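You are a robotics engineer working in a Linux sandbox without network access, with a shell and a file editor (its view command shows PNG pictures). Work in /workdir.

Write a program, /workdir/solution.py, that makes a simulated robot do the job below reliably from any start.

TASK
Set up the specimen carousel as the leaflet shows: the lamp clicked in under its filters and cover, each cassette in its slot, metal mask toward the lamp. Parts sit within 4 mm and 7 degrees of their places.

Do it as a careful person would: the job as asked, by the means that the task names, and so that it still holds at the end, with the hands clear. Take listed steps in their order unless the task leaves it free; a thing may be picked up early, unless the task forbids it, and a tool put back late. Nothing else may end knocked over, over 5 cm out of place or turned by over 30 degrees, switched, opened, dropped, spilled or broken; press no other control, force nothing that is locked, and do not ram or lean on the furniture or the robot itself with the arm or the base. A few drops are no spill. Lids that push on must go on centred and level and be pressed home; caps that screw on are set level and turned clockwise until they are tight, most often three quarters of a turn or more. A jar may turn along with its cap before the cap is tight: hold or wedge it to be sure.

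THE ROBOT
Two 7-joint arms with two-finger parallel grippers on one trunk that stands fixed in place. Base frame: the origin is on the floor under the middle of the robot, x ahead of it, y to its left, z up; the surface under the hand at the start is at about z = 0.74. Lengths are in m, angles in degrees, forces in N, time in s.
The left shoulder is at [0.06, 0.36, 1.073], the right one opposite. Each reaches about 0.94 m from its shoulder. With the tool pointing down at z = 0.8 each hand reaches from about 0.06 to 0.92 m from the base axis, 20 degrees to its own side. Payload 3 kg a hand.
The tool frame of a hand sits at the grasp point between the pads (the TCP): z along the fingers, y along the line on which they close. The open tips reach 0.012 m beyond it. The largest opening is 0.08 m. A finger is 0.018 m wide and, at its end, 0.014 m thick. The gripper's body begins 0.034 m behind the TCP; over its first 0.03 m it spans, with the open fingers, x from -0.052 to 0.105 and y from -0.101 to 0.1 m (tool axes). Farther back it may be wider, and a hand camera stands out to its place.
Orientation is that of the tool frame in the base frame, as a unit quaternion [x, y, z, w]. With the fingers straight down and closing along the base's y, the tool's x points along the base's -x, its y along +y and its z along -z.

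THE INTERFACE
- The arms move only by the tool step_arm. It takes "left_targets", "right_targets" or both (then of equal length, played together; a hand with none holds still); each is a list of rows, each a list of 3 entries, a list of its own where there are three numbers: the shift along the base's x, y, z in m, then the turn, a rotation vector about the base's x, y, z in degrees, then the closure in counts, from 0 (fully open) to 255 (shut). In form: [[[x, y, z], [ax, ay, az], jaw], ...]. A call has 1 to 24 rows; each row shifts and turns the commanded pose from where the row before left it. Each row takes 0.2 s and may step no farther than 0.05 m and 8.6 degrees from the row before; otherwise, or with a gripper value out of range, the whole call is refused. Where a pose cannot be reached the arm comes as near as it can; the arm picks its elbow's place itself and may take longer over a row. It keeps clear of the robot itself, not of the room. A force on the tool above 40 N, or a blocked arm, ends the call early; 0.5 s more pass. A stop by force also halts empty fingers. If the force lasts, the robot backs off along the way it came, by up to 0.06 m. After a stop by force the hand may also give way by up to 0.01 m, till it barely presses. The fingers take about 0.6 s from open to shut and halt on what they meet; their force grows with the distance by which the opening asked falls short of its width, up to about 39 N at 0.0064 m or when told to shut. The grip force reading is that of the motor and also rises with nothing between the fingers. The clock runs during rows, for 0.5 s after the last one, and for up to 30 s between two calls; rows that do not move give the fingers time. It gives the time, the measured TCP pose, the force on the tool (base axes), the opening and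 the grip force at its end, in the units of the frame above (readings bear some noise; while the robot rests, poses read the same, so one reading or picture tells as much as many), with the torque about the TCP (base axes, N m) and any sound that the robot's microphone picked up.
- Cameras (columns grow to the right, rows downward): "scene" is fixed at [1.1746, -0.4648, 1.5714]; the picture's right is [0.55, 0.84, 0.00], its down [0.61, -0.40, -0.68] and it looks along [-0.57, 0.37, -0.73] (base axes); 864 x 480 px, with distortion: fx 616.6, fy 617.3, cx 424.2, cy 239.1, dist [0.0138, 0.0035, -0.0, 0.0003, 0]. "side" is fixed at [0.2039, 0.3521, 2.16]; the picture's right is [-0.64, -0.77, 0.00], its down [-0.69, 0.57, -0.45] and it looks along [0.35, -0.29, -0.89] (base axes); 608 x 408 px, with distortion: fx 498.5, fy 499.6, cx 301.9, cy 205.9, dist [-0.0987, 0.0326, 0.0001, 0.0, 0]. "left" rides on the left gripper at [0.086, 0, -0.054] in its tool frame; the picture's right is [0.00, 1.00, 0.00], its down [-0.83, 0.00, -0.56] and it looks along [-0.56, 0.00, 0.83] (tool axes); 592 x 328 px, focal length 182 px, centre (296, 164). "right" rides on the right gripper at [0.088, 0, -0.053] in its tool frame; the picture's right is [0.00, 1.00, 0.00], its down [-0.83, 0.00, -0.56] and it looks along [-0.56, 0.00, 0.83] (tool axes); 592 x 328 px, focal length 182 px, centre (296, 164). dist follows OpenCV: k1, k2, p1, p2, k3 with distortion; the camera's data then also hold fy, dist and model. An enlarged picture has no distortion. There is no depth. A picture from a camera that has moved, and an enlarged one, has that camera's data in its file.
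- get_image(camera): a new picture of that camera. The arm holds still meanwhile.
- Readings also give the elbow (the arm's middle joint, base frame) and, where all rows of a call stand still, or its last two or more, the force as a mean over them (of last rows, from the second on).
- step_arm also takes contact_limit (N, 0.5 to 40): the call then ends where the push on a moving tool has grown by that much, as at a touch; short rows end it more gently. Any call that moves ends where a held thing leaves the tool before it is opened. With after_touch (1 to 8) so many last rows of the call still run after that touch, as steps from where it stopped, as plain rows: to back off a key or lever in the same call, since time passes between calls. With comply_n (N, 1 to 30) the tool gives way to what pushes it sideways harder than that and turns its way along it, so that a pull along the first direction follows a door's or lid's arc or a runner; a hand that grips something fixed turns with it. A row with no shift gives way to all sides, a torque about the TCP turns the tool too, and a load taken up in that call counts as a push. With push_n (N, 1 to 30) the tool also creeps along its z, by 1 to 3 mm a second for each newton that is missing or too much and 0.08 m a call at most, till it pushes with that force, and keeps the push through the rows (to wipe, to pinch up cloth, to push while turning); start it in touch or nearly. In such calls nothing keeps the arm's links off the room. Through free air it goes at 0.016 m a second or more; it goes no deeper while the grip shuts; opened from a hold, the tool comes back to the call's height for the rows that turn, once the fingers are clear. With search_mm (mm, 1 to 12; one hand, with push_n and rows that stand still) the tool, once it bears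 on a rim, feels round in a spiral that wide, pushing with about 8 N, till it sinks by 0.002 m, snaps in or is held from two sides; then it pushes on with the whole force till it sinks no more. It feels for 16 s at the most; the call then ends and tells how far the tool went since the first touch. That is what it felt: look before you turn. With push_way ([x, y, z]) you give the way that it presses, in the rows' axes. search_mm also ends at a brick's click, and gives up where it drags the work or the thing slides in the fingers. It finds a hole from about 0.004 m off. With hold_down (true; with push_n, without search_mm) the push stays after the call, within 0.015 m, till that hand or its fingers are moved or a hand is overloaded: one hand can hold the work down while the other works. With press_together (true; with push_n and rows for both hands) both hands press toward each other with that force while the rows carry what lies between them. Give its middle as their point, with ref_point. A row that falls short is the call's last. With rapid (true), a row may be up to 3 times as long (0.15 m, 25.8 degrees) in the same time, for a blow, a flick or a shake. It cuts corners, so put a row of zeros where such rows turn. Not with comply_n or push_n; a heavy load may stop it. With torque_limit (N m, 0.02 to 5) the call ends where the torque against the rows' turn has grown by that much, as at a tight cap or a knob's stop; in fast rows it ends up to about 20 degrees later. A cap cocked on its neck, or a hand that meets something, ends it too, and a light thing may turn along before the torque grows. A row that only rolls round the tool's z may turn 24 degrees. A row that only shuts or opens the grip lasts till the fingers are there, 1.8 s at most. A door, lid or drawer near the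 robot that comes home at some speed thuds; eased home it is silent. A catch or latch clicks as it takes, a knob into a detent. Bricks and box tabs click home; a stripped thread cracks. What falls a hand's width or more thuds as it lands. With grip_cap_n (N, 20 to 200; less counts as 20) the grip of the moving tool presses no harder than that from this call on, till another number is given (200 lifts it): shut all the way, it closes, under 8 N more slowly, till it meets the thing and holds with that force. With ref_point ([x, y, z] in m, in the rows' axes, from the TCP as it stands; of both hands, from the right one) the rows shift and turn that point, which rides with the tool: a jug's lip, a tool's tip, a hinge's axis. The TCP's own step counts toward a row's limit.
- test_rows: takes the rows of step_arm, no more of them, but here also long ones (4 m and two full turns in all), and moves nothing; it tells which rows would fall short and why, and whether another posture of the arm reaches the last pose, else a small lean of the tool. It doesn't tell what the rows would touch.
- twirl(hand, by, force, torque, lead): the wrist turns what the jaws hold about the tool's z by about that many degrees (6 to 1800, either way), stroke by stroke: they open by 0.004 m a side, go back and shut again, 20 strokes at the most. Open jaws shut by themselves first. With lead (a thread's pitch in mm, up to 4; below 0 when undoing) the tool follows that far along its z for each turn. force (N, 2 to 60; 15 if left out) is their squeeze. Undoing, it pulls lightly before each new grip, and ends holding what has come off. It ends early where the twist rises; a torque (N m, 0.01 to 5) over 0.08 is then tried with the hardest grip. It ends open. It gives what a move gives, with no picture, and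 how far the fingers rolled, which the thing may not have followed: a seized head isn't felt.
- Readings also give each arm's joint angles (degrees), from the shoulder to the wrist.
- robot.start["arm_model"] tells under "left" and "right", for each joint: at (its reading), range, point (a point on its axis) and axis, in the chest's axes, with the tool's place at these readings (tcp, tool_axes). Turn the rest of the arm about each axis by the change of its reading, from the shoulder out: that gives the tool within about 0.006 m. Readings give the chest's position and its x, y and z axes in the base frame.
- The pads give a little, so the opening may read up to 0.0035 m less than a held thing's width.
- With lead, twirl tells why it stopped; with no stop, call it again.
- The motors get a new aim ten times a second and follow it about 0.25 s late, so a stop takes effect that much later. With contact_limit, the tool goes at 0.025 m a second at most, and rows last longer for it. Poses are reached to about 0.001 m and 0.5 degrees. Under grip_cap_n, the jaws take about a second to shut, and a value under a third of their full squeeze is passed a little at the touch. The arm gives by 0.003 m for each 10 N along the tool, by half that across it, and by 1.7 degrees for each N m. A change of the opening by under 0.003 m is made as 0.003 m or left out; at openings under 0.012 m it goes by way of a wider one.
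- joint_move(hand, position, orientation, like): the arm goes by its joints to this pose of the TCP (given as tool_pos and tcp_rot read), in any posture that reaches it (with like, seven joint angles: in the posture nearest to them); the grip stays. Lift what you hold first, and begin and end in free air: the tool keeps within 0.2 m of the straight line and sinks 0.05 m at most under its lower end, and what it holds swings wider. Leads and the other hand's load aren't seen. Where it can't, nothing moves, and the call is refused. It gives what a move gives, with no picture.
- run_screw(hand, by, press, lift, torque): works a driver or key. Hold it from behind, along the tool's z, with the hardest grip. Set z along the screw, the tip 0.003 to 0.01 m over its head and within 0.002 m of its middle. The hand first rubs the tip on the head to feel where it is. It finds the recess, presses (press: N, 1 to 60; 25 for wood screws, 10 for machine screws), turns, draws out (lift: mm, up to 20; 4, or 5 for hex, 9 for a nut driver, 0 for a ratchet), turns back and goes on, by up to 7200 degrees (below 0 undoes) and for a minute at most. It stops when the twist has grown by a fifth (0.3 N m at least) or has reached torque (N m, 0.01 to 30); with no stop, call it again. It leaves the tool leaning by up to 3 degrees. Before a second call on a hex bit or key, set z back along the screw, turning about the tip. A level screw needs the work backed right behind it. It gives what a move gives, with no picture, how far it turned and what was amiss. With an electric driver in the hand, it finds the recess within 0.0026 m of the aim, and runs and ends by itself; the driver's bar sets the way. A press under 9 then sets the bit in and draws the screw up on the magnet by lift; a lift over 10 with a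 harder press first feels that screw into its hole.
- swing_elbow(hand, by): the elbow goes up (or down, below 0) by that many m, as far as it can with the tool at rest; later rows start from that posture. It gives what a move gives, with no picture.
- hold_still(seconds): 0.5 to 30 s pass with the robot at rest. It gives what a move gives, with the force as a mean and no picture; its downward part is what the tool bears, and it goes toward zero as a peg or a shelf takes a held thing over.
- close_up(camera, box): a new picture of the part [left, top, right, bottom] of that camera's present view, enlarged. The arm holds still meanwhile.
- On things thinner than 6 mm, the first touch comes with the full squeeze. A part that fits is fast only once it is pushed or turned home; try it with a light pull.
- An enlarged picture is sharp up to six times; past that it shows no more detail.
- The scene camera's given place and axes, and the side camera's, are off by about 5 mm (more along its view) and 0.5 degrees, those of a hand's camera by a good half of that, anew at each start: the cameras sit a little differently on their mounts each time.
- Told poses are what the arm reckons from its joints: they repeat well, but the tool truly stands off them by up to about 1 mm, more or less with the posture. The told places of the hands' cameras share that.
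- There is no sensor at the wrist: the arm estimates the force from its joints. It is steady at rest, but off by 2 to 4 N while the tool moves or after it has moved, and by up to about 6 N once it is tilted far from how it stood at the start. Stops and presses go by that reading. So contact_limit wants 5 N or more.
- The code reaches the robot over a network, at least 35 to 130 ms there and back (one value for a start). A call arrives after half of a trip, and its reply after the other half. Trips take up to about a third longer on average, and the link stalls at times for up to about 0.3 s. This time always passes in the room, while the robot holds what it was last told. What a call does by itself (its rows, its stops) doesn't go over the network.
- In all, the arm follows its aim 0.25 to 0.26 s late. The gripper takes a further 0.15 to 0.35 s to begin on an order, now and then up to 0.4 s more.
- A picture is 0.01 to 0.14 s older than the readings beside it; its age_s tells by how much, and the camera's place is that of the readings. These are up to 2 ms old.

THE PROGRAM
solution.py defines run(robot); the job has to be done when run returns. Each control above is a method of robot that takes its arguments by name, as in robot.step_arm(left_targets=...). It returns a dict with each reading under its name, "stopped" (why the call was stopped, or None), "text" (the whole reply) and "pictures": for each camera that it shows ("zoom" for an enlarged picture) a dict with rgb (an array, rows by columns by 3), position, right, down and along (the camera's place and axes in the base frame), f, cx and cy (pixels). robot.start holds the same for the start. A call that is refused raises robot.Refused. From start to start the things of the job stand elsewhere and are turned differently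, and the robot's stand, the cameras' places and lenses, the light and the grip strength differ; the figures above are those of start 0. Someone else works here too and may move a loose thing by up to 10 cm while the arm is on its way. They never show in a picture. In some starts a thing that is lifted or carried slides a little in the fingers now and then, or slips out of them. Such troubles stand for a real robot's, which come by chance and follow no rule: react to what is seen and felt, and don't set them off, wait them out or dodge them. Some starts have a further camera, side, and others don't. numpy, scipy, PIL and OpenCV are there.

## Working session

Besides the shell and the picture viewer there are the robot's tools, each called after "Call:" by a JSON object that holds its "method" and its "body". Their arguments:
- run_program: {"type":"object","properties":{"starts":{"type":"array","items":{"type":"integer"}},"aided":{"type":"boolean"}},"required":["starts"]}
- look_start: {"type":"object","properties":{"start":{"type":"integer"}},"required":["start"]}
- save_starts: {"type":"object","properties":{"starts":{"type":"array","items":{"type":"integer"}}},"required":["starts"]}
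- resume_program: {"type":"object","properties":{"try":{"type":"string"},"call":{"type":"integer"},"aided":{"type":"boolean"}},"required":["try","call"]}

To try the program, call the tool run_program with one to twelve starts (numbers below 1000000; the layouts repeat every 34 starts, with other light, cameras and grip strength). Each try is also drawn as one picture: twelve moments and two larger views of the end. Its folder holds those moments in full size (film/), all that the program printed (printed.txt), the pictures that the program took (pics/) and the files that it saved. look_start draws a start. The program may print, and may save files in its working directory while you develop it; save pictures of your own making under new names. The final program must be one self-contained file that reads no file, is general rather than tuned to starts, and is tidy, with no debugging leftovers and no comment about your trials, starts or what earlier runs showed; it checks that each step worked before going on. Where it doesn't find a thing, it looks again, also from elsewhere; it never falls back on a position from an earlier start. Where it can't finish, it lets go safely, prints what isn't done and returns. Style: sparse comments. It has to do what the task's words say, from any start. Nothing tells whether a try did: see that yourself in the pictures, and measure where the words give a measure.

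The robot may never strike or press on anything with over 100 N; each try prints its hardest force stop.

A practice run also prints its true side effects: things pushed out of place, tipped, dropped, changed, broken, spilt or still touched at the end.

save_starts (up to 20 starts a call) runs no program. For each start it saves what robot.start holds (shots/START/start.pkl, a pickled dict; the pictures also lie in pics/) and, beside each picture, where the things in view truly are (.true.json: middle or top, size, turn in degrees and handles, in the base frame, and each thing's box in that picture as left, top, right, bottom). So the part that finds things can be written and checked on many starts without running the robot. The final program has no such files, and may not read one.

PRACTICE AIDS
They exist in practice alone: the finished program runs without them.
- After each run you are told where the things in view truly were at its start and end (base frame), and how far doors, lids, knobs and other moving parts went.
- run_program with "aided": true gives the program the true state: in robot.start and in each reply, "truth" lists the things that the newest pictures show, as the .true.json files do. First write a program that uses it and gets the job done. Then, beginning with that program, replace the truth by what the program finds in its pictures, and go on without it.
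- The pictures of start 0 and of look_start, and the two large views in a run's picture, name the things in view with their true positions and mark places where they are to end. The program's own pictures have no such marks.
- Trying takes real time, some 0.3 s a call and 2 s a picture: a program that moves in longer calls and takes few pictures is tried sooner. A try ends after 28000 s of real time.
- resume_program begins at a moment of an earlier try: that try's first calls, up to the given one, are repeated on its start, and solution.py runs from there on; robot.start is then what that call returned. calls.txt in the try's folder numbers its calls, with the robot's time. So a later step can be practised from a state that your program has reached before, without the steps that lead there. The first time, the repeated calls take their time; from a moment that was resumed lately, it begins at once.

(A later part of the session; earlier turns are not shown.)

View /workdir/runs/040_start120/film.png

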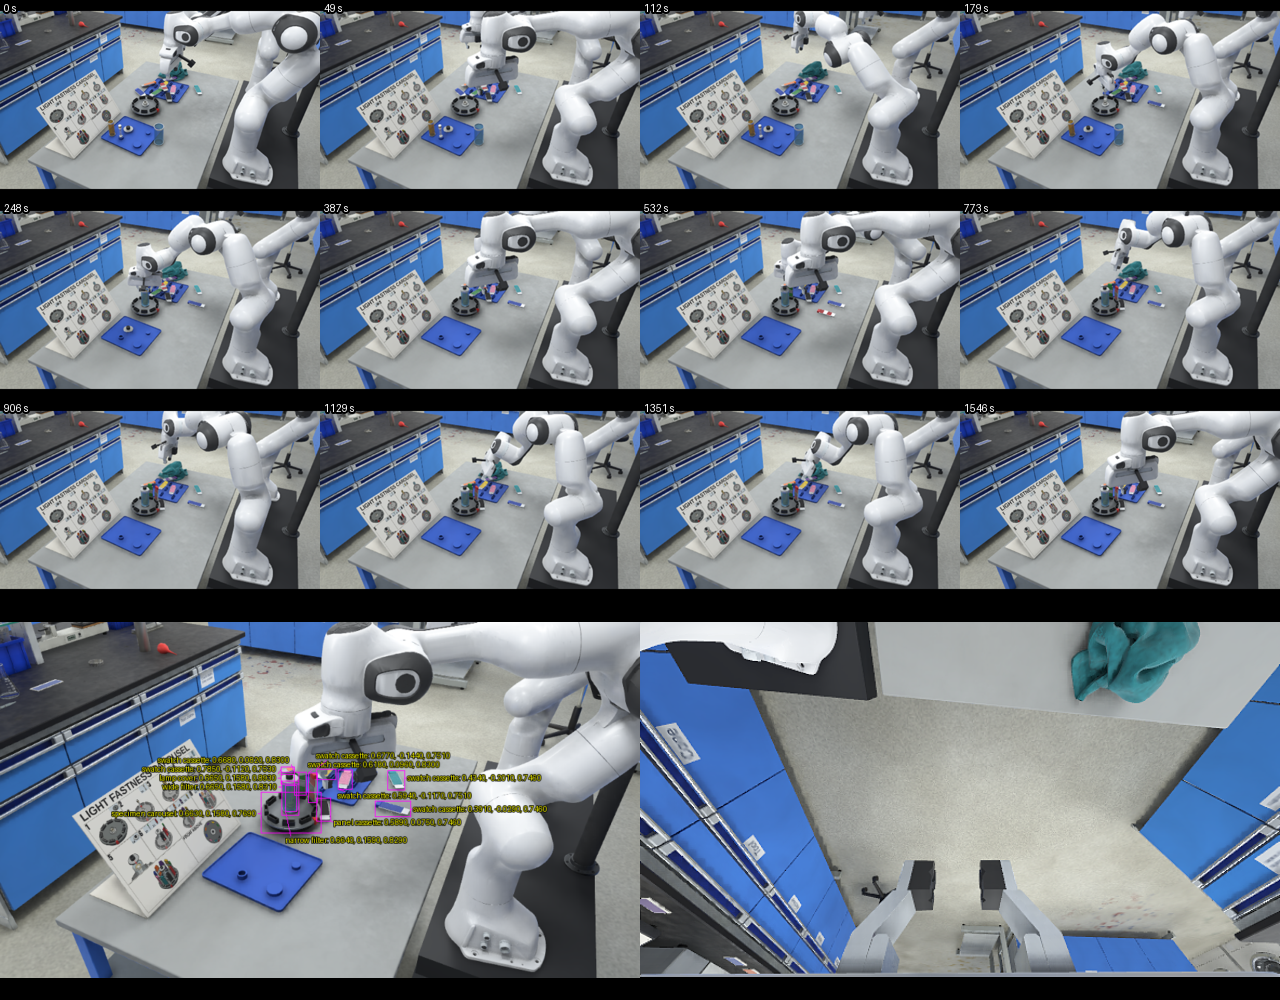

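```bash
cd /workdir && cat solution.py && ls && ls runs | tail -30 && wc -l src/*
```

```text
import sys; sys.path.insert(0,'/workdir')
import dev
def run(robot): dev.run(robot,cap=14)
__pycache__
attic
build.py
collect.py
crop.py
data
dev.py
ds.py
e1.py
ed.py
kin0.py
lib.py
m1.py
m2.py
m3.py
m4.py
meas.py
mk.sh
mock.py
mont.py
pics
rec.py
runs
shots
solution.py
src
st.py
start0
t1.py
t_a.py
t_ax.py
t_blue.py
t_dbg.py
t_dims.py
t_hand.py
t_insp.py
t_kin.py
t_leaf.py
t_lean.py
t_load.py
t_near.py
t_nudge.py
t_order.py
t_ov.py
t_rack.py
t_ring.py
t_s.py
t_show.py
t_stand.py
t_stat.py
t_strip.py
t_strip2.py
t_swing.py
t_top.py
t_vis.py
top.py
ts.sh
tv.sh
v
xc.py
xp.py
xp2.py
xp3.py
xs.py
034_start72
034_start73
034_start77
034_start78
034_start83
034_start93
034_start94
034_start97
035_start93
036_start93
037_start93
038_start93
039_start68
039_start70
040_start109
040_start113
040_start115
040_start118
040_start120
040_start122
040_start124
040_start125
040_start126
040_start129
040_start130
040_start135
D0_start0
D1_start1
D2_start2
D9_start9
   155 src/a_geometry.py
   271 src/b_arm.py
   348 src/c_shapes.py
   125 src/d_camera.py
   303 src/e_vision.py
   263 src/f_plan.py
   868 src/g_job.py
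  2333 total
```

```bash
cd /workdir && sed -n 280,545p src/g_job.py
```

```text
        found, rooms = found[best], rooms[best]
        plans = []
        for arm in self.arms if len(found) else ():
            own, others = ends[arm], ends[arm.other]
            others = others[np.argsort(others["cost"])[:12]]
            same = np.abs(found["tool"][:, None] - own["tool"]).max((2, 3)) < 1e-6
            direct = np.where(same, own["cost"], np.inf).min(1)
            passed = HANDOVER + (crowding(found["tool"], others["tool"], found["width"].max()) + others["cost"]).min(1)
            cost = found["cost"] + np.minimum(DETOUR, np.minimum(direct, passed))
            tools = part.pose @ found["tool"]
            some = np.argsort(cost + 100 * arm.chain.beyond(tools))[:80]
            postures, strain = follow(arm, [tools[some], backed(tools[some])], join(), fixed, 5 * MM)
            cost = cost[some] + strain + travel(arm, postures[:, -1])
            k = cost.argmin()
            plans.append((cost[k], arm, found[some[k]], rooms[some[k]], postures[k]))
        return min((plan for plan in plans if np.isfinite(plan[0])), key=lambda plan: plan[0], default=None)

    def plan_nudge(self, part, ends, fixed, limit):
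        """The best push that brings the cost of a pick under a limit: the arm, its track and the part's; or None."""
        plan = None
        for kind, point, way, length, lays in nudges(part, fixed):
            pushed = Part(part.name, part.shape).place(lays[-1])
            tracks = [(*pushing_track(arm, part, point, way, length, fixed, self.cloth), arm) for arm in self.arms]
            cost, tools, posture, arm = min(tracks, key=lambda track: track[0])
            cost = NUDGE + cost / 2 + 10 * length + 3 * self.by_cloth(pushed.boxes, 0)
            cost += sum(setback for tried, setback in part.pushes if tried == kind)
            pick = cost < limit and self.plan_pick(pushed, ends, fixed)
            if pick and pick[0] + cost < limit:
                limit, plan = pick[0] + cost, (kind, arm, posture, tools, lays)
        return plan

    def blocker(self, part, ends, waiting):
        """A loose part that lies on this one or keeps the hands from it; or None."""
        others = [other for other in self.loose(part, *waiting) if not other.stuck]
        on_top = [other for other in others if covers(other, part)]
        if on_top:
            return max(on_top, key=lambda other: other.middle[2])
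        plan = self.plan_pick(part, ends, self.obstacles(part))
        if plan and plan[0] < 7:
            return None
        free = self.plan_pick(part, ends, self.obstacles(part, *others))
        if not free or plan and plan[0] < free[0] + 4:
            return None
        tool = part.pose @ free[2]["tool"]
        hand = join(tool, backed(tool, 0.03), backed(tool))[:, None] @ hand_boxes(free[2]["width"] + 2 * free[3])
        return min(others, key=lambda other: clearance(hand, other.boxes).min())

    def examine(self, arm, part, doubted):
        """Measures a part and its neighbours from near by; gives the view, unless all had to be looked for anew."""
        wide = self.look(arm, part.middle + CUBE * (0.11, 0.11, 0.01))
        views = [self.look(arm, apply(part.pose, part.shape.corners), part.middle + CUBE * 0.03)]
        self.sight(part, views)
        neighbours = [other for other in self.loose(part) + [self.rack] if other.sure
                      and size((other.middle - part.middle)[:2]) < 0.06 + other.shape.radius]
        for other in neighbours:
            self.recheck(other, [wide])
        if all(other.sure or other in doubted for other in neighbours):
            return views
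        doubted += neighbours
        self.take_stock(self.ring(arm, part.middle, 0.38))
        return []

    def nudge(self, part, ends, waiting, limit):
        """Pushes a lying cassette to where the fingers get at it better, or puts aside what hinders that;
        whether there was a way."""
        if part not in self.cassettes or abs(part.pose[2, 0]) < 0.6 or len(part.pushes) >= 6:
            return False
        others = self.loose(part, *waiting)
        for fixed in (self.obstacles(part), self.obstacles(part, *others))[:1 + bool(others)]:
            plan = self.plan_nudge(part, ends, fixed, limit)
            if plan:
                break
        else:
            return False
        (kind, arm, posture, tools, lays), before = plan, part.pose
        swept = join(join(tools, raised(tools, 0.04))[:, None] @ hand_boxes(0), lays[5:, None] @ part.shape.boxes)
        hindrance = min(others, key=lambda other: clearance(swept[None], other.boxes)[0], default=None)
        if len(fixed) < len(self.obstacles(part)) and clearance(swept[None], hindrance.boxes)[0] < 0:
            self.move(hindrance, waiting + [part])
            return True
        self.go(arm, posture)
        if self.examine(arm, part, []) and not part.off(before, 4 * MM, 6):
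            part.pushes.append((kind, 1.5))
            rack = self.rack.pose
            self.push(arm, part.pose @ inverse(before) @ tools)
            part.place(lays[-1])
            part.sure, part.misses, part.ghosts = False, [], []
            self.look_for(part)
            if rack is not None and self.rack.off(rack, 8 * MM, 4):
                part.pushes[-1] = kind, np.inf
        return True

    def push(self, arm, tools):
        start, end = tools[0], pose((tools[-1] - tools[0])[:3, 3] * (1, 1, 0))
        arm.set_jaws(0)
        arm.line(raised(start, 0.025), touch=10, must=True)
        if arm.line(start, step=0.004, touch=6)["stopped"]:
            arm.shift(0.7 * MM * Z)
        if (arm.tool - start)[2, 3] < 3 * MM:
            arm.line(end @ arm.tool, step=0.005, touch=8)
            arm.shift(-3 * MM * unit(end[:3, 3]), touch=8)
        arm.shift(0.06 * Z)
        arm.set_jaws(0.04)

    def pick(self, part, ends, waiting):
        """Picks a part up, having put aside what is in the way."""
        views, doubted, pushable = [], [], True
        for _ in range(20):
            blocker = self.blocker(part, ends, waiting)
            if blocker:
                self.move(blocker, waiting + [part])
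                views = []
                continue
            plan = self.plan_pick(part, ends, self.obstacles(part))
            if pushable and (not plan or views and plan[2]["cost"] > AWKWARD):
                pushable = self.nudge(part, ends, waiting, plan[0] if plan else np.inf)
                if pushable:
                    views = []
                    continue
            if not plan:
                part.sure = False
                raise Trouble(f"no hand gets at the {part.name}")
            _, arm, grip, room, postures = plan
            gap, tilt = apart(backed(part.pose @ grip["tool"]), arm.tool)
            arm.set_jaws(grip["width"] + 2 * room)
            if views and views[-1].camera is arm.camera and gap < 0.03 and tilt < 20:
                break
            self.go(arm, postures[-1])
            views = self.examine(arm, part, doubted)
        else:
            raise Trouble(f"the {part.name} doesn't come free")
        self.close_on(arm, part, grip, views)
        self.lift_out(arm)

    def close_on(self, arm, part, grip, views):
        if differ(backed(part.pose @ grip["tool"]), arm.tool, 4 * MM, 3):
            arm.line(backed(part.pose @ grip["tool"]))
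        arm.line(backed(part.pose @ grip["tool"], 0.03), touch=10, must=True)
        before = part.pose
        self.sight(part, views[-1:] + [self.look(arm, apply(part.pose, part.shape.corners))])
        if part.off(before, 6 * MM, 8):
            raise Trouble(f"the {part.name} has shifted")
        tool = part.pose @ grip["tool"]
        arm.line(backed(tool, 0.024))
        if arm.line(tool, step=0.004, touch=7)["stopped"]:
            arm.line(backed(arm.tool, 0.7 * MM))
        if (tool - arm.tool)[:3, 3] @ tool[:3, 2] > grip["spare"] + 0.5 * MM or not arm.grasp(grip["width"]):
            part.misses.append(tool)
            part.sure = len(part.misses) % 3 > 0
            raise Trouble(f"the fingers missed the {part.name}")
        arm.hold(part)

    def lift_out(self, arm):
        part, lay = arm.held, arm.held.pose
        if self.between_holders(part):
            self.ease_out(arm)
        elif not part.stands:
            rise, slide = way_out(arm, join(self.obstacles(), self.cloth))
            if slide.any():
                arm.shift(rise, step=0.005)
                arm.shift(slide, step=0.005, touch=10)
        arm.shift(0.025 * (part.pose[:3, 2] if part.stands else Z), step=0.006)
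        arm.shift(0.045 * Z, step=0.015)
        if self.by_cloth(lay @ part.shape.boxes, 0.012):
            self.untangle(arm, lay)
        self.sight_load(arm)

    def between_holders(self, part):
        """Whether a cassette lies flat between two of the rack's holders, whose gap is a little less than its width."""
        if part not in self.cassettes or self.rack.pose is None:
            return False
        local = inverse(self.rack.pose) @ part.pose
        x, _, z = apply(local, np.outer([0.02, 0.098], Z)).T
        return (np.abs(np.abs(x) - 37.5 * MM).max() < 4 * MM and z.min() < 0.019 and abs(local[2, 1]) < 0.15
                and abs(apply(local, part.shape.middle)[1]) < 0.135)

    def ease_out(self, arm):
        """Lifts a cassette a little, and gives it up if the rack comes along."""
        part, before = arm.held, arm.tool
        arm.shift(0.015 * Z, step=0.004)
        view = self.look(arm, part.middle + CUBE * (0.07, 0.07, 0))
        finder = Finder(self.rack.shape, [view], self.known(self.rack))
        lifted, left = (finder.best([raised(self.rack.pose, height)], NEARBY).quality for height in (0.013, 0))
        if lifted > left:
            arm.line(before, step=0.004, touch=8)
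            arm.release()
            part.stuck = True
            raise Trouble(f"the {part.name} is wedged in the rack")

    def by_cloth(self, boxes, gap):
        return clearance(raised(boxes, 0.015)[None], self.cloth, 0.05)[0] < gap

    def trails_cloth(self, arm):
        """Whether the other hand, looking from the side, sees cloth hang from the held part."""
        corners = apply(arm.held.pose, arm.held.shape.corners)
        below = np.r_[corners[:, :2].mean(0), corners[:, 2].min() - 0.02]
        towards = azimuth(below - (0.45, -0.15 * arm.side, 0))
        if not any(self.face(arm.other, below, towards + by, 75, distance, 34)
                   for distance in (0.45, 0.6) for by in (0, 25, -25)):
            return False
        view = self.look(arm.other, below + CUBE * (0.1, 0.1, 0.05))
        across = below + np.arange(-0.08, 0.08, MM)[:, None] * view.pose[:3, 0]
        colours = view.colours(view.project(across + np.array([[[0.008]], [[-0.008]]]) * Z))
        return ((MATCH[PAINT["teal"], colour_codes(colours)] > 0.5).sum(1) > 6).all()

    def untangle(self, arm, lay):
        """Cloth can catch on a part that lay in it. It is taken off over its own place, the caught end down."""
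        part, before = arm.held, arm.tool
        arm.shift(0.11 * Z)
        if not self.trails_cloth(arm):
            return
        heap = np.average(self.cloth[:, :3, 3], 0, self.cloth[:, 1, 1])
        near, far = sorted([0 * Z, part.shape.height * Z], key=lambda end: size(apply(lay, end) - heap))
        end, way = apply(part.pose, near), unit(part.pose[:3, :3] @ (near - far))
        spot = np.r_[(apply(lay, near) + 0.045 * unit(heap - apply(lay, near)))[:2], TABLE + 0.08]
        tools = pose(spot) @ turn(unit(np.cross(Z, way)), np.arange(45, -1, -15)) @ pose(-end) @ arm.tool
        _, cost = follow(arm, [tools, raised(tools, 0.15)], join(), self.obstacles(), MM)
        low = tools[np.isfinite(cost).argmax()] if np.isfinite(cost).any() else before
        for other in self.loose():
            other.sure = other.sure and not self.by_cloth(other.boxes, 0.03)
        for stray in (0, 0.04, 0.08, 0.08, 0.12, 0.12):
            if not self.strip(arm, low, near, stray):
                arm.line(low)
                arm.shake(0.22)
            arm.line(raised(low, 0.11))
            if not self.trails_cloth(arm):
                return
        arm.line(raised(low, -0.03), touch=8)
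        arm.release()
        part.stuck = True
        raise Trouble(f"the {part.name} is caught in the cloth")

    def strip(self, arm, low, end, stray):
        """The other hand holds the cloth that hangs from an end of the held part, while that is drawn out of it;
        whether there was a way."""
        helper, plan = arm.other, stripping_track(arm, low, end, stray, self.airspace())
        if not plan:
            return False
        hang, pull, tool, posture = plan
        arm.line(hang)
        helper.set_jaws(FULL_OPENING)
        try:
            self.go(helper, posture)
        except Trouble:
            return False
        helper.line(tool, step=0.015, touch=10)
        helper.set_jaws(0)
        try:
            arm.shift(pull, step=0.005, touch=23)
        finally:
            helper.set_jaws(FULL_OPENING)
            helper.line(backed(helper.tool, 0.1))
        self.park(helper)
        return True

    # ------------------------------------------------------------ passing on and putting down

    def hand_over(self, giver, takes):
        """Passes the held part to the other hand; whether there was a way."""
        plan = meeting(giver, takes, self.airspace())
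        if not plan:
            return False
        (grip, gives, gets), part, taker = plan, giver.held, giver.other
        self.go(giver, gives[0])
        taker.set_jaws(grip["width"] + 16 * MM)
        self.go(taker, gets[-1])
```

```bash
cd /workdir && cat dev.py && grep -n "MOVE\|TROUBLE\|trouble" runs/040_start120/log.txt | head -50; wc -l runs/040_start120/log.txt
```

```text
# dev wrapper: logs and saves views; the program itself never sees the truth
import sys,os,time,pickle,functools,traceback
os.environ.setdefault('OMP_NUM_THREADS','1'); os.environ.setdefault('OPENBLAS_NUM_THREADS','1')
sys.path.insert(0,'/workdir')
import lib
from lib import *
np.set_printoptions(precision=1,suppress=True,linewidth=200)
class S: t=0; truth=[]; job=None; n=0; fit=None; depth=0; f=None
def log(*a): print('%6.1f'%S.t,*a,file=S.f,flush=True)
class Spy:
    def __init__(s,r): s.r=r; s.start=r.start; s.Refused=r.Refused; s.calls=0
    def __getattr__(s,k):
        def f(**a):
            try: r=getattr(s.r,k)(**a)
            except s.Refused as e:
                log('   REFUSED',k,str(e)[:50],a.get('hand'),np.array(a.get('position',0))*100,np.array(a.get('like',0)),'from',[np.degrees(x.q) for x in S.job.arms]); raise
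            s.calls+=1; S.t=r.get('time',S.t); S.calls=s.calls
            if r.get('truth'): S.truth=r['truth']
            heard=[l for l in r['text'].split('\n') if 'heard' in l or 'search' in l]
            if r['stopped'] or heard: log('   #%d'%s.calls,k,(r['stopped'] or '')[:90],heard,[np.array(r.get(n+'_ft_force',0)) for n in('left','right') if n+'_targets' in a])
            return r
        return f
def err(part,P):
    key={'lamp':'xenon','cover':'cover','narrow filter':'narrow','wide filter':'wide'}.get(part.name,part.name.split()[-1])
    m=apply(P,part.shape.middle); c=[t for t in S.truth if key in t['name']]
    if not c: return ''
    t=min(c,key=lambda t:size(m-t['centre'])); s='err %s tilt %.1f/%d'%((m-t['centre'])*1e3,angle(P[:3,2],Z),t['tilt'])
    if key=='cassette': s+=' yaw %.1f'%((azimuth(P[:3,1])-t['yaw']+90)%180-90)
    return s
def save(tag,part,views,known,start):
    S.n+=1
    pickle.dump(dict(tag=tag,name=part.name,pose=part.pose,start=start,known=[(k.name,k.pose) for k in known],truth=S.truth,tools={a.name:a.tool for a in S.job.arms},
      views=[dict(png=cv2.imencode('.png',v.rgb)[1],told=v.told,f=v.f,centre=v.centre,cam=v.camera.name,offset=v.camera.offset,gain=v.camera.gain,blockers=v.blockers,shrink=v.shrink) for v in views]),open('rec/%03d_%s_%s.pkl'%(S.n,tag,part.name.split()[0]),'wb'))
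    return S.n
b0=Finder.best
def best(s,*a,**k):
    r=b0(s,*a,**k); S.fit=r; S.views=s.views; return r
Finder.best=best
def fq(): return 's%.2f q%.2f/%.2f n%d'%(S.fit.score,S.fit.quality,S.fit.latest,S.fit.count) if S.fit else 'none'
def wrap(name,after):
    f0=getattr(Job,name)
    def f(j,*a,**k):
        part=next((x for x in a if isinstance(x,Part)),None) or next((x.held for x in a if isinstance(x,Arm)),None); start=part.pose if part else None; r=None
        try: r=f0(j,*a,**k); return r
        finally:
            try: after(j,part,start,a,r)
            except Exception: log(traceback.format_exc(limit=-1))
    setattr(Job,name,f)
def seen(tag):
    def after(j,part,start,a,r):
        if part.pose is None: return
        d=apart(start,part.pose,part.shape.middle)
        if tag=='recheck' and d[0]<0.003 and part.sure: return
        n=save(tag,part,S.views,j.known(part),start)
        log(' ',n,tag,part.name.split()[0],fq(),'moved %.1f %.1f'%(d[0]*1e3,d[1]),err(part,part.pose),'' if part.sure else 'UNSURE')
    return after
for n in('sight','sight_load','gauge','recheck'): wrap(n,seen(n))
def stock(j,*a):
    log('stock',' | '.join('%s %s'%(p.name.split()[0],'?' if not p.sure else '') for p in j.parts+[j.rack,j.leaflet,j.carousel] if not p.sure),'cloth',len(j.cloth))
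    if j.surveys==1:
        s=int(os.getcwd().split('start')[-1]); pickle.dump(({p.name:p.pose for p in j.parts+[j.rack,j.leaflet,j.carousel]},j.cloth,j.ground),open('/workdir/data/%d.world'%(s%34),'wb'))
        log('cams',[(untwist(x.camera.offset)*([1e3]*3+[57]*3),x.camera.gain*100) for x in j.arms])
    save('stock',j.carousel,a[2][0],j.known(),None)
wrap('take_stock',stock)
def lined(j,part,start,a,r):
    if r is not None: log('    line_up',(r-a[0].tool)[:3,3]*1e3,'%.1f deg'%apart(r,a[0].tool)[1],'carousel',fq(),(S.fit.pose[2,3]-TABLE).round(4))
wrap('line_up',lined)
wrap('press_home',lambda j,p,s,a,r:log('    pressed, to go',(a[0].tool-a[1])[:3,3]*1e3))
wrap('hand_over',lambda j,p,s,a,r:log('  hand_over',r))
wrap('put_down',lambda j,p,s,a,r:log('  put_down',r))
def trail(j,p,s,a,r):
    log('    trails_cloth',r)
    if S.view is not None: cv2.imwrite('rec/trail%d_%s.png'%(S.calls,r),S.view.rgb[...,::-1])
wrap('trails_cloth',trail)
l0=Job.look
def look(j,*a): S.view=l0(j,*a); return S.view
Job.look=look
r0=Job.review
def review(j): log('REVIEW #%d'%S.calls); keep(j); return r0(j)
Job.review=review
p0=Job.push
def push(j,arm,tools):
    p=min(j.loose(),key=lambda p:size(p.middle-tools[0][:3,3])); log('  PUSH #%d'%S.calls,arm.name,p.name,'roll %.0f'%np.degrees(np.arcsin(p.pose[2,1])),apply(inverse(p.pose),apply(tools[0],TIP*Z))*1e3,p.pose[:3,:3].T@(tools[-1]-tools[0])[:3,3]*1e3,'lean %.0f'%angle(tools[0][:3,2],-Z),'rack',j.rack.middle*1e3); return p0(j,arm,tools)
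Job.push=push
lf0=Job.look_for
def look_for(j,p):
    b=p.pose; lf0(j,p)
    if b is not None: log('    look_for',p.name,'off %.0f mm %.0f deg'%tuple(np.array(apart(b,p.pose,p.shape.middle))*(1e3,1)),'roll %.0f'%np.degrees(np.arcsin(p.pose[2,1])),err(p,p.pose),'rack',j.rack.middle*1e3)
Job.look_for=look_for
c0=Job.close_on
def close_on(j,arm,part,grip,views):
    G=grip['tool']; log('  close_on #%d'%S.calls,arm.name,part.name,'cost %.1f w %.0f open %.0f'%(grip['cost'],grip['width']*1e3,arm.opening*1e3),'tip',apply(G,TIP*Z)*1e3,'z',G[:3,2]*10); return c0(j,arm,part,grip,views)
Job.close_on=close_on
m0=Job.move
def move(j,part,waiting=()):
    log('MOVE #%d'%S.calls,part.name,[w.name for w in waiting]); keep(j)
    return m0(j,part,waiting)
def keep(j):
    st=dict(things={p.name:(p.pose,p.sure,p.seated,p.last_seen,p.misses,p.ghosts) for p in j.things},cloth=j.cloth,ground=j.ground,surveys=j.surveys,
        arms=[(a.jaw,a.shut,a.held and a.held.name,a.grip,a.width,a.camera.offset,a.camera.gain) for a in j.arms])
    if not os.path.exists('rec/state%d'%S.calls): pickle.dump(st,open('rec/state%d'%S.calls,'wb'))
Job.move=move
def restore(j,st):
    for p in j.things: p.pose,p.sure,p.seated,p.last_seen,p.misses,p.ghosts=st['things'][p.name]
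    j.cloth,j.ground,j.surveys=st['cloth'],st.get('ground',j.ground),st['surveys']
    for a,x in zip(j.arms,st['arms']):
        a.jaw,a.shut,h,a.grip,a.width,a.camera.offset,a.camera.gain=x; a.taken=a.grip; a.held=next((p for p in j.parts if p.name==h),None)
g0=Arm.grasp
def grasp(a,w): r=g0(a,w); log('    grasp',a.name,'%.1f/%.1f'%(a.opening*1e3,w*1e3),r); return r
Arm.grasp=grasp
w0=lib.way_out
def way_out(a,f):
    r=w0(a,f)
    if r[1].any(): log('    way_out',r[0]*1e3,r[1]*1e3)
    return r
lib.way_out=way_out
class Enough(BaseException): pass
def say(*a):
    log('!!',*a); S.troubles.append('%.0f %s'%(S.t,str(a[0])[4:52]))
    if S.cap and (len(S.troubles)>=S.cap or S.t>S.t0+1500): S.cap=0; raise Enough
lib.print=say
def verdict(robot):
    T={}
    for c in('scene','side'):
        try: robot.get_image(camera=c)
        except robot.Refused: continue
        if len(S.truth)>len(T): T=S.truth
    if not T: return ''
    c=[t for t in T if 'carousel' in t['name']][0]; C=np.array(c['centre']); cas=[t for t in T if 'cassette' in t['name']]; o=[]; worst=[0,0]
    rows=[(col,C+SLOT_RADIUS*MM*heading(c['yaw']-70+40*k)-1.5*MM*heading(c['yaw']-90)+61*MM*Z,c['yaw']-160+40*k,cas[k:k+1] if len(cas)==9 else cas) for k,col in enumerate(RING)]
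    rows+=[(n,C-1.5*MM*heading(c['yaw']-90)+z*MM*Z,None,[t for t in T if n in t['name']]) for n,z in(('xenon',61),('narrow',60.5),('wide',61.5),('cover',124))]
    for n,p,yaw,cand in rows:
        if not cand: o.append(n+' unseen'); continue
        t=min(cand,key=lambda t:size(p-t['centre'])); e=size(p-t['centre'])*1e3; a=max(t.get('tilt',0),0 if yaw is None else abs((t['yaw']-yaw+180)%360-180))
        if e>3 or a>4.5: o.append('%s %.1fmm %ddeg'%(n,e,a))
    return 'OFF: '+', '.join(o) if o else 'ALL IN PLACE'
def run(robot,upto=None,state=None,cap=9,job=None):
    os.makedirs('rec',exist_ok=True); S.f=open('log.txt','w'); S.calls=0; t0=time.time(); robot=Spy(robot); S.troubles=[]; S.cap=cap; S.t0=S.t=robot.start.get('time',0)
    if state:
        import re; first=pickle.load(open('/workdir/runs/%s/rec/start'%state[0],'rb')); robot.start={**first,**{k:v for k,v in robot.start.items() if k not in('pictures','arm_model')}}
    pickle.dump({k:v for k,v in robot.start.items()},open('rec/start','wb'))
    j=S.job=Job(robot)
    if state: restore(j,pickle.load(open('/workdir/runs/%s/rec/state%d'%state,'rb'))); j.begin=lambda:None
    if state:
        for a in j.arms: a.camera.mount=inverse(pose(first[a.name+'_tool_pos'],Rotation.from_quat(first[a.name+'_tcp_rot']).as_matrix()))@picture_pose(first['pictures'][a.name])
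    if upto:
        i0=Job.install
        Job.install=lambda j,p:i0(j,p) if j.parts.index(p) in upto else None
    try: job(j,robot) if job else j.work()
    except (Trouble,Enough) as t: log('STOP',repr(t))
    except Exception: log(traceback.format_exc()); print('CRASH',traceback.format_exc(limit=-1)[-200:])
    if job: return
    S.cap=0; j.finish(); v=verdict(robot); log(v)
    print('sim %.0f real %.0f cpu %.0f troubles %d'%(S.t,time.time()-t0,time.process_time(),len(S.troubles)-1),v[:150])
3:  67.6 MOVE #88 blue cassette ['carousel']
15: 156.9 MOVE #152 lamp []
30: 186.5 MOVE #177 narrow filter []
45: 219.3 MOVE #203 wide filter []
60: 251.7 MOVE #229 cover []
67: 271.4 MOVE #243 cover []
76: 299.6 MOVE #285 cover []
95: 351.3 MOVE #348 green cassette []
102: 373.4 MOVE #381 red cassette ['green cassette']
109: 399.8 MOVE #396 green cassette []
115: 422.7 MOVE #428 red cassette ['green cassette']
147: 535.1 MOVE #529 red cassette []
167: 598.1 MOVE #577 black cassette []
180: 642.8 MOVE #612 black cassette []
246 runs/040_start120/log.txt
```

```bash
cd /workdir && sed -n 1,280p src/g_job.py
```

```text
# ---------------------------------------------------------------- the job

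# the leaflet: the cassettes counterclockwise from the red pointer, and the order in which they go in
RING = ("black", "red", "green", "yellow", "purple", "orange", "blue", "pink", "teal")
ORDER = ("green", "red", "black", "orange", "purple", "yellow", "teal", "pink", "blue")
TRIES = 8


def blanket(height):
    return box((300, 1400), 1200, (0, height / MM))


class Job:
    def __init__(self, robot):
        self.arms = left, right = [Arm(robot, name) for name in ("left", "right")]
        left.other, right.other = right, left
        self.carousel = Part("carousel", carousel_shape())
        self.leaflet = Part("leaflet", leaflet_shape())
        self.rack = Part("rack", rack_shape())
        self.tower = [Part("lamp", lamp_shape(), pose(44 * MM * Z), 14, push=20),
                      Part("narrow filter", filter_shape("amber", 16.4, 95), pose(42 * MM * Z), 16),
                      Part("wide filter", filter_shape("sky", 25.5, 113), pose(34 * MM * Z), 9),
                      Part("cover", cover_shape(), pose(139 * MM * Z), 8)]
        self.cassettes = [Part(colour + " cassette", cassette_shape(colour),
                               SLOTS[RING.index(colour)] @ pose(34 * MM * Z) @ turn(Z, 180), 16) for colour in ORDER]
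        self.parts = self.tower + self.cassettes
        self.things = [self.carousel, self.leaflet, self.rack] + self.parts
        self.cloth, self.ground = join(), np.zeros((2, *GRID.shape[:2]))
        self.surveys = 0

    # ------------------------------------------------------------ getting about

    def loose(self, *but):
        held = [arm.held for arm in self.arms]
        return [part for part in self.parts if part.pose is not None and not part.seated and part not in [*held, *but]]

    def known(self, *but):
        return [thing for thing in self.things if thing.sure and thing not in but]

    def obstacles(self, *but):
        but = [arm.held for arm in self.arms] + list(but)
        return join(TABLE_TOP, *[thing.boxes for thing in self.things if thing not in but])

    def airspace(self):
        """What a hand keeps clear of on its way; it stays high until the tall things are found."""
        tall = self.carousel.sure and self.leaflet.pose is not None
        return join(self.obstacles(), blanket(TABLE + (0.04 if self.surveys and tall else 0.14 if tall else 0.28)))

    def go(self, arm, q):
        """Brings the arm to a posture, with the other arm out of the way unless that holds something."""
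        if not arm.other.held:
            self.park(arm.other)
        if not self.travel(arm, q):
            arm.shift(0.05 * Z)
            if not self.travel(arm, q):
                raise Trouble(f"no clear way for the {arm.name} arm")

    def travel(self, arm, q):
        if np.abs(q - arm.q).max() < 0.01:
            return True
        for count in (12, 50):
            route = arm.route(q, join(self.airspace(), arm.other.boxes()), count)
            if route is not None:
                for posture in route:
                    arm.swing_to(posture)
                return True
        return False

    def park(self, arm):
        rest = np.r_[arm.rest[:6], np.clip(arm.q[6], -1.2, 1.2)]
        if np.abs(rest - arm.q).max() > 0.1 and not self.travel(arm, rest):
            arm.shift(0.05 * Z)
            self.travel(arm, rest)

    def withdraw(self):
        """After a mishap: opens the empty hands and draws them back from whatever they are near."""
        for arm in self.arms:
            try:
                if arm.shut and not arm.held:
                    arm.release()
                if clearance(arm.boxes(), join(self.airspace(), arm.other.boxes()))[0] < 0.015:
                    arm.line(raised(arm.tool, 0.05) if arm.held else backed(arm.tool, 0.05), touch=15)
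            except Trouble as trouble:
                print(trouble)

    # ------------------------------------------------------------ looking

    def in_the_way(self, arm):
        return join(arm.tool @ hand_boxes(arm.opening), arm.other.boxes(rigid=hand_boxes(arm.other.opening)))

    def look(self, arm, *points):
        return arm.camera.shoot(np.vstack(points), self.in_the_way(arm))

    def face(self, arm, point, towards, tilt, distance, lift=20):
        """Brings the camera to look at a point from above; whether that could be done."""
        along = heading(towards) * np.sin(np.radians(tilt)) - Z * np.cos(np.radians(tilt))
        axes = aligned(along, -heading(towards)) @ turn(Y, lift)[:3, :3]
        tool = pose(point - distance * along - axes @ arm.camera.mount[:3, 3], axes)
        postures, cost = follow(arm, [tool[None]], hand_boxes(arm.opening), self.airspace(), 0.015)
        try:
            if np.isfinite(cost[0]):
                self.go(arm, postures[0, 0])
        except Trouble as trouble:
            print(trouble)
            return False
        return np.isfinite(cost[0])

    def ring(self, arm, centre, distance=0.46):
        """Pictures of the table from four sides; from other sides each time."""
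        turned = (37 * self.surveys + 45) % 90 - 45
        centre = np.r_[min(centre[0], 0.68), centre[1], TABLE + 0.01]
        return [arm.camera.panorama(self.in_the_way(arm)) for towards in (80, 0, -90, -180)
                if self.face(arm, centre, (towards + turned) * arm.side, 24, distance)]

    def rings(self):
        return [view for arm in self.arms if not arm.held for view in self.ring(arm, (0.63, 0.23 * arm.side))]

    def set_carousel(self, at):
        self.carousel.place(pose(np.r_[at[:2, 3], TABLE]) @ turn(Z, azimuth(at[:3, 0])))
        for part in self.parts:
            if part.seated:
                part.place(self.carousel.pose @ part.seat)

    def calibrate(self, views):
        """Finds how the cameras truly sit on the hands, from near views of the carousel."""
        views = list(views)
        for arm in self.arms[::-1]:
            for towards, tilt in ((-150, 30), (-45, 40), (60, 30)):
                if self.face(arm, self.carousel.middle, towards * arm.side, tilt, 0.25):
                    views.append(self.look(arm, self.carousel.middle + CUBE * (0.08, 0.08, 0.01)))
        self.set_carousel(Fit(self.carousel.shape, self.carousel.pose, views, join(), UPRIGHT,
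                              reaches=(7, 5, 4, 3, 2, 1.2, 0.8), cameras=[arm.camera for arm in self.arms]).pose)

    def begin(self):
        for arm in self.arms:
            arm.shift(Z * max(0, TABLE + 0.34 - arm.tool[2, 3]))
        views = []
        for self.surveys in range(3):
            views += self.rings()
            for arm in self.arms:
                arm.camera.balance([view for view in views if view.camera is arm.camera])
            self.seek([self.carousel, self.leaflet], views, rough)
            if self.carousel.sure and self.leaflet.sure:
                break
        self.surveys = 0
        if self.carousel.sure:
            self.calibrate(views)
            if self.leaflet.sure:
                self.leaflet.place(Fit(self.leaflet.shape, self.leaflet.pose, views, join(), UPRIGHT).pose)
            self.seek([self.leaflet], views)
            self.take_stock(views)

    def seek(self, things, views, least=possible):
        """Searches the views for those of the things whose place isn't known; the clearest are settled first."""
        for count, good in ((8000, certain), (24000, certain), (24000, likely), (8000, least)):
            for thing in things:
                if thing is self.rack:
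                    self.seek_rack(views, count)
                elif not thing.sure and (good is not possible or thing in self.parts):
                    fit = self.likeliest(thing, views, count, thing.ghosts if good is possible else ())
                    if fit and good(fit):
                        (self.set_carousel if thing is self.carousel else thing.place)(fit.pose)

    def likeliest(self, thing, views, count, ghosts):
        best = None
        for shape in thing.shape.guises:
            hints = join([] if thing.pose is None else thing.pose)
            if thing in self.cassettes and shape.upright and self.rack.sure:
                hints = join(hints, self.rack.pose @ RACK_STANDS)
            if not best or best.merit < 0.2:
                fit = Finder(shape, views, self.known()).anywhere(AREA, count, ghosts, hints)
                best = max(filter(None, (best, fit)), key=lambda fit: fit.merit, default=None)
        return best

    def seek_rack(self, views, count):
        """The rack is the blue tray among the cassettes."""
        middles = [part.middle for part in self.loose() if part in self.cassettes]
        if middles and not self.rack.sure:
            middle = np.median(middles, 0) if self.rack.pose is None else self.rack.middle
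            fit = Finder(self.rack.shape, views, self.known()).anywhere(around(middle, 0.2), count)
            if fit and fit.quality > 0.25:
                self.rack.place(fit.pose)

    def recheck(self, thing, views):
        """Follows a thing that may have shifted, if the views show it."""
        fit = Finder(thing.looks, views, self.known(thing)).near(thing.pose)
        if not borne_out(fit):
            thing.sure = thing.sure and fit.count <= 120 * len(views) ** 0.5
        elif len(views) > 1 or thing.off(fit.pose, 2 * MM if thing is self.rack else 3 * MM, 4):
            thing.place(fit.pose)

    def take_stock(self, views):
        colours = table_colours(views)
        self.ground = np.where(np.isnan(colours), self.ground, colours)
        self.cloth = cloth_boxes(self.ground[0])
        for thing in self.loose() + [self.rack]:
            if thing.sure:
                self.recheck(thing, views)
        held = [arm.held for arm in self.arms]
        order = [self.carousel] + self.cassettes[:-1] + self.tower + self.cassettes[-1:] + [self.rack]
        self.seek([thing for thing in order if thing not in held], views)
        self.surveys += 1

    def look_for(self, thing):
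        """Looks round where a thing was last, then over the whole table."""
        free = [arm for arm in self.arms if not arm.held]
        for arm in self.arms:
            if arm.held:
                self.park(arm)
        if thing.last_seen is not None:
            arm = max(free, key=lambda arm: arm.side * thing.last_seen[1])
            self.take_stock(self.ring(arm, thing.last_seen, 0.38))
        if not thing.sure:
            self.take_stock(self.rings())
        if not thing.sure:
            raise Trouble(f"the {thing.name} wasn't found")

    def sight(self, part, views):
        """Measures a part where it lies."""
        finder = Finder(part.looks, views, self.known(part))
        fit = finder.along(finder.near(part.pose), NEARBY)
        if not borne_out(fit) or fit.latest < 0.4 * fit.quality:
            part.sure = False
            part.ghosts.append(part.pose)
            raise Trouble(f"the {part.name} isn't where it was")
        part.place(fit.pose)

    def sight_load(self, arm, *views):
        """Measures how the hand holds its part, from its own view or the given ones; whether that could be done."""
        part = arm.held
        views = views or [self.look(arm, apply(part.pose, part.shape.corners))]
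        fit = Finder(part.shape, views, self.known(part)).in_hand(arm.tool @ arm.taken, arm.tool)
        seen = fit.quality > (0.08 if part is self.tower[-1] else 0.2)  # the fingers hide most of the cover
        if seen:
            part.place(pose(fit.slips.get(views[0], 0 * Z)) @ fit.pose)
            arm.grip = inverse(arm.tool) @ part.pose
            if len(views) > 1 or part.off(arm.tool @ arm.taken, 3 * MM, 3):
                arm.taken = arm.grip
        return seen

    def confirm_load(self, arm, *views):
        if not self.sight_load(arm, *views):
            arm.check(arm.pause())
            arm.held.sure = False
            raise Trouble(f"the {arm.held.name} can't be made out in the {arm.name} hand")

    def sight_carousel(self, arm, view):
        """The carousel's pose as this view has it."""
        known = self.known(self.carousel, *[part for part in self.parts if part.seated])
        finder = Finder(self.carousel.shape, [view], self.known(self.carousel))
        fit = finder.best([self.carousel.pose], LEVEL)
        if fit.quality < (0.3 if self.carousel.off(fit.pose, 2.5 * MM, 1.5) else 0.18):
            wide = arm.camera.panorama(self.in_the_way(arm))
            fit = Finder(self.carousel.shape, [wide], known).anywhere(around(self.carousel.middle, 0.22))
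            self.carousel.sure = False
            if fit and likely(fit):
                self.set_carousel(fit.pose)
            raise Trouble("the carousel isn't where it was")
        self.set_carousel(fit.pose)
        return fit.pose

    # ------------------------------------------------------------ picking up

    def seating_grips(self, arm, part):
        found = part.shape.grips[part.shape.grips["seats"]]
        found["cost"] += seat_tracks(arm, part, found["tool"], self.carousel.pose @ part.seat, self.obstacles(part))[2]
        return found

    def laying_grips(self, part):
        found = part.shape.grips
        found = found[angle((part.shape.laid[:, None] @ found["tool"])[..., :3, 2], -Z).min(0) < 35]
        return found[found["cost"] < found["cost"].min() + 1.2]

    def plan_pick(self, part, ends, fixed):
        """The best way to pick a part up, so that it gets into one of the arms' end grips:
        the cost, the arm, the grip, the room beside each finger and the postures; or None."""
        found, rooms = approachable(part, fixed, self.cloth)
        too_far = np.all([arm.chain.beyond(part.pose @ found["tool"]) for arm in self.arms], 0)
        best = np.argsort(found["cost"] - 10 * found["seats"] + 100 * too_far)[:250]
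        found, rooms = found[best], rooms[best]
```

```bash
cd /workdir && sed -n 165,215p runs/040_start120/log.txt | cut -c1-200
```

```text
 594.8     pressed, to go [ 0.2 -0.3 -0.2]
 598.1   90 gauge red s0.46 q0.44/0.44 n202 moved 2.6 2.3 err [-0.6 -1.2 -0.3] tilt 2.3/2 yaw 0.1 
 598.1 MOVE #577 black cassette []
 606.9   91 sight black s0.75 q0.64/0.64 n186 moved 0.7 1.1 err [-0.6 -1.1  0.5] tilt 93.5/93 yaw 0.4 
 606.9   close_on #583 left black cassette cost 1.4 w 38 open 50 tip [ 6.8  0.  21.2] z [ 9.7  0.  -2.6]
 610.5   92 sight black s0.87 q0.68/0.66 n372 moved 0.4 0.7 err [-0.4 -1.3  0.7] tilt 93.3/93 yaw 0.3 
 614.6     grasp left 37.9/37.5 True
 617.6   93 sight_load black s0.36 q0.64/0.64 n129 moved 2.9 5.2 err [-0.  -0.8  0.8] tilt 93.4/92 yaw -0.5 
 627.0   94 sight_load black s0.71 q0.50/0.41 n315 moved 0.5 0.9 err [-0.4 -0.3  1.3] tilt 37.4/37 yaw -0.4 
 628.2   95 sight_load black s0.65 q0.50/0.39 n292 moved 0.4 0.1 err [-0.6 -0.2  1.1] tilt 37.5/37 yaw 0.6 
 632.2     grasp right 25.2/25.6 True
 634.9   96 sight_load black s0.80 q0.51/0.48 n357 moved 0.7 0.8 err [-0.5 -0.1  0.8] tilt 37.2/37 yaw -0.0 
 634.9   hand_over True
 640.4    #610 joint_move stopped (right hand): the held thing left the tool; the commanded pose is now the measured ['heard: thud, thud'] []
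 641.6 !! the black cassette slipped out of the right hand
 642.8 MOVE #612 black cassette []
 664.8   97 recheck pink s0.94 q0.57/0.55 n632 moved 3.7 6.2 err [-0.3 -1.2  0.3] tilt 90.9/89 yaw -0.6 
 664.8 stock  cloth 22
 687.6   99 sight black s0.53 q0.33/0.33 n113 moved 1.4 0.6 err [-0.9 -0.9 -0.5] tilt 90.1/89 yaw 0.3 
 687.6   100 recheck rack s0.22 q0.24/0.24 n148 moved 0.0 0.0  UNSURE
 712.1 stock  cloth 25
 732.9   102 sight black s0.53 q0.38/0.38 n113 moved 0.5 0.7 err [-0.6 -0.5 -0.7] tilt 90.0/89 yaw 0.3 
 732.9   103 recheck rack s0.22 q0.26/0.26 n157 moved 0.0 0.0  UNSURE
 752.2 stock  cloth 24
 776.3   105 sight black s0.53 q0.34/0.34 n114 moved 1.2 0.3 err [-1.1 -0.6 -0.8] tilt 89.8/89 yaw 0.3 
 776.3   106 recheck rack s0.22 q0.24/0.24 n149 moved 0.0 0.0  UNSURE
 795.2 stock  cloth 22
 815.9   108 sight black s0.54 q0.39/0.39 n113 moved 0.8 1.0 err [-0.8 -0.2 -0.7] tilt 90.2/89 yaw 0.0 
 815.9   109 recheck rack s0.22 q0.26/0.26 n153 moved 0.0 0.0  UNSURE
 833.2 stock  cloth 21
 856.3   111 sight black s0.52 q0.33/0.33 n116 moved 0.8 0.8 err [-0.8 -0.1 -0.8] tilt 90.0/89 yaw 0.4 
 856.3   112 recheck rack s0.37 q0.23/0.23 n179 moved 0.0 0.0  UNSURE
 876.2 stock  cloth 22
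 897.8   114 sight black s0.55 q0.34/0.34 n116 moved 1.3 0.8 err [-1.1 -0.8 -0.4] tilt 90.1/89 yaw 0.3 
 897.8   115 recheck rack s0.32 q0.21/0.21 n168 moved 0.0 0.0  UNSURE
 921.6 stock  cloth 23
 948.7   117 sight black s0.52 q0.34/0.34 n112 moved 0.5 0.8 err [-0.6 -0.5 -0.5] tilt 90.2/89 yaw 0.2 
 948.7   118 recheck rack s0.23 q0.25/0.25 n156 moved 0.0 0.0  UNSURE
 968.5 stock  cloth 24
 996.1   120 sight black s0.52 q0.34/0.34 n113 moved 0.8 0.5 err [-0.8 -0.5 -0.7] tilt 90.0/89 yaw 0.2 
 996.1   121 recheck rack s0.22 q0.26/0.26 n150 moved 0.0 0.0  UNSURE
1017.3 stock  cloth 24
1041.3   123 sight black s0.52 q0.35/0.35 n112 moved 0.6 0.9 err [-0.7 -0.4 -0.7] tilt 90.2/89 yaw -0.1 
1041.3   124 recheck rack s0.22 q0.28/0.28 n155 moved 0.0 0.0  UNSURE
1059.7 stock  cloth 23
1086.5   126 sight black s0.53 q0.35/0.35 n115 moved 0.8 0.6 err [-0.8 -0.5 -0.6] tilt 90.0/89 yaw 0.3 
1086.5   127 recheck rack s0.34 q0.23/0.23 n171 moved 0.0 0.0  UNSURE
1106.5 stock  cloth 24
1130.2   129 sight black s0.52 q0.35/0.35 n112 moved 0.8 1.0 err [-0.7 -0.7 -0.4] tilt 90.3/89 yaw 0.1 
1130.2   130 recheck rack s0.23 q0.25/0.25 n152 moved 0.0 0.0  UNSURE
1154.9 stock  cloth 26
```

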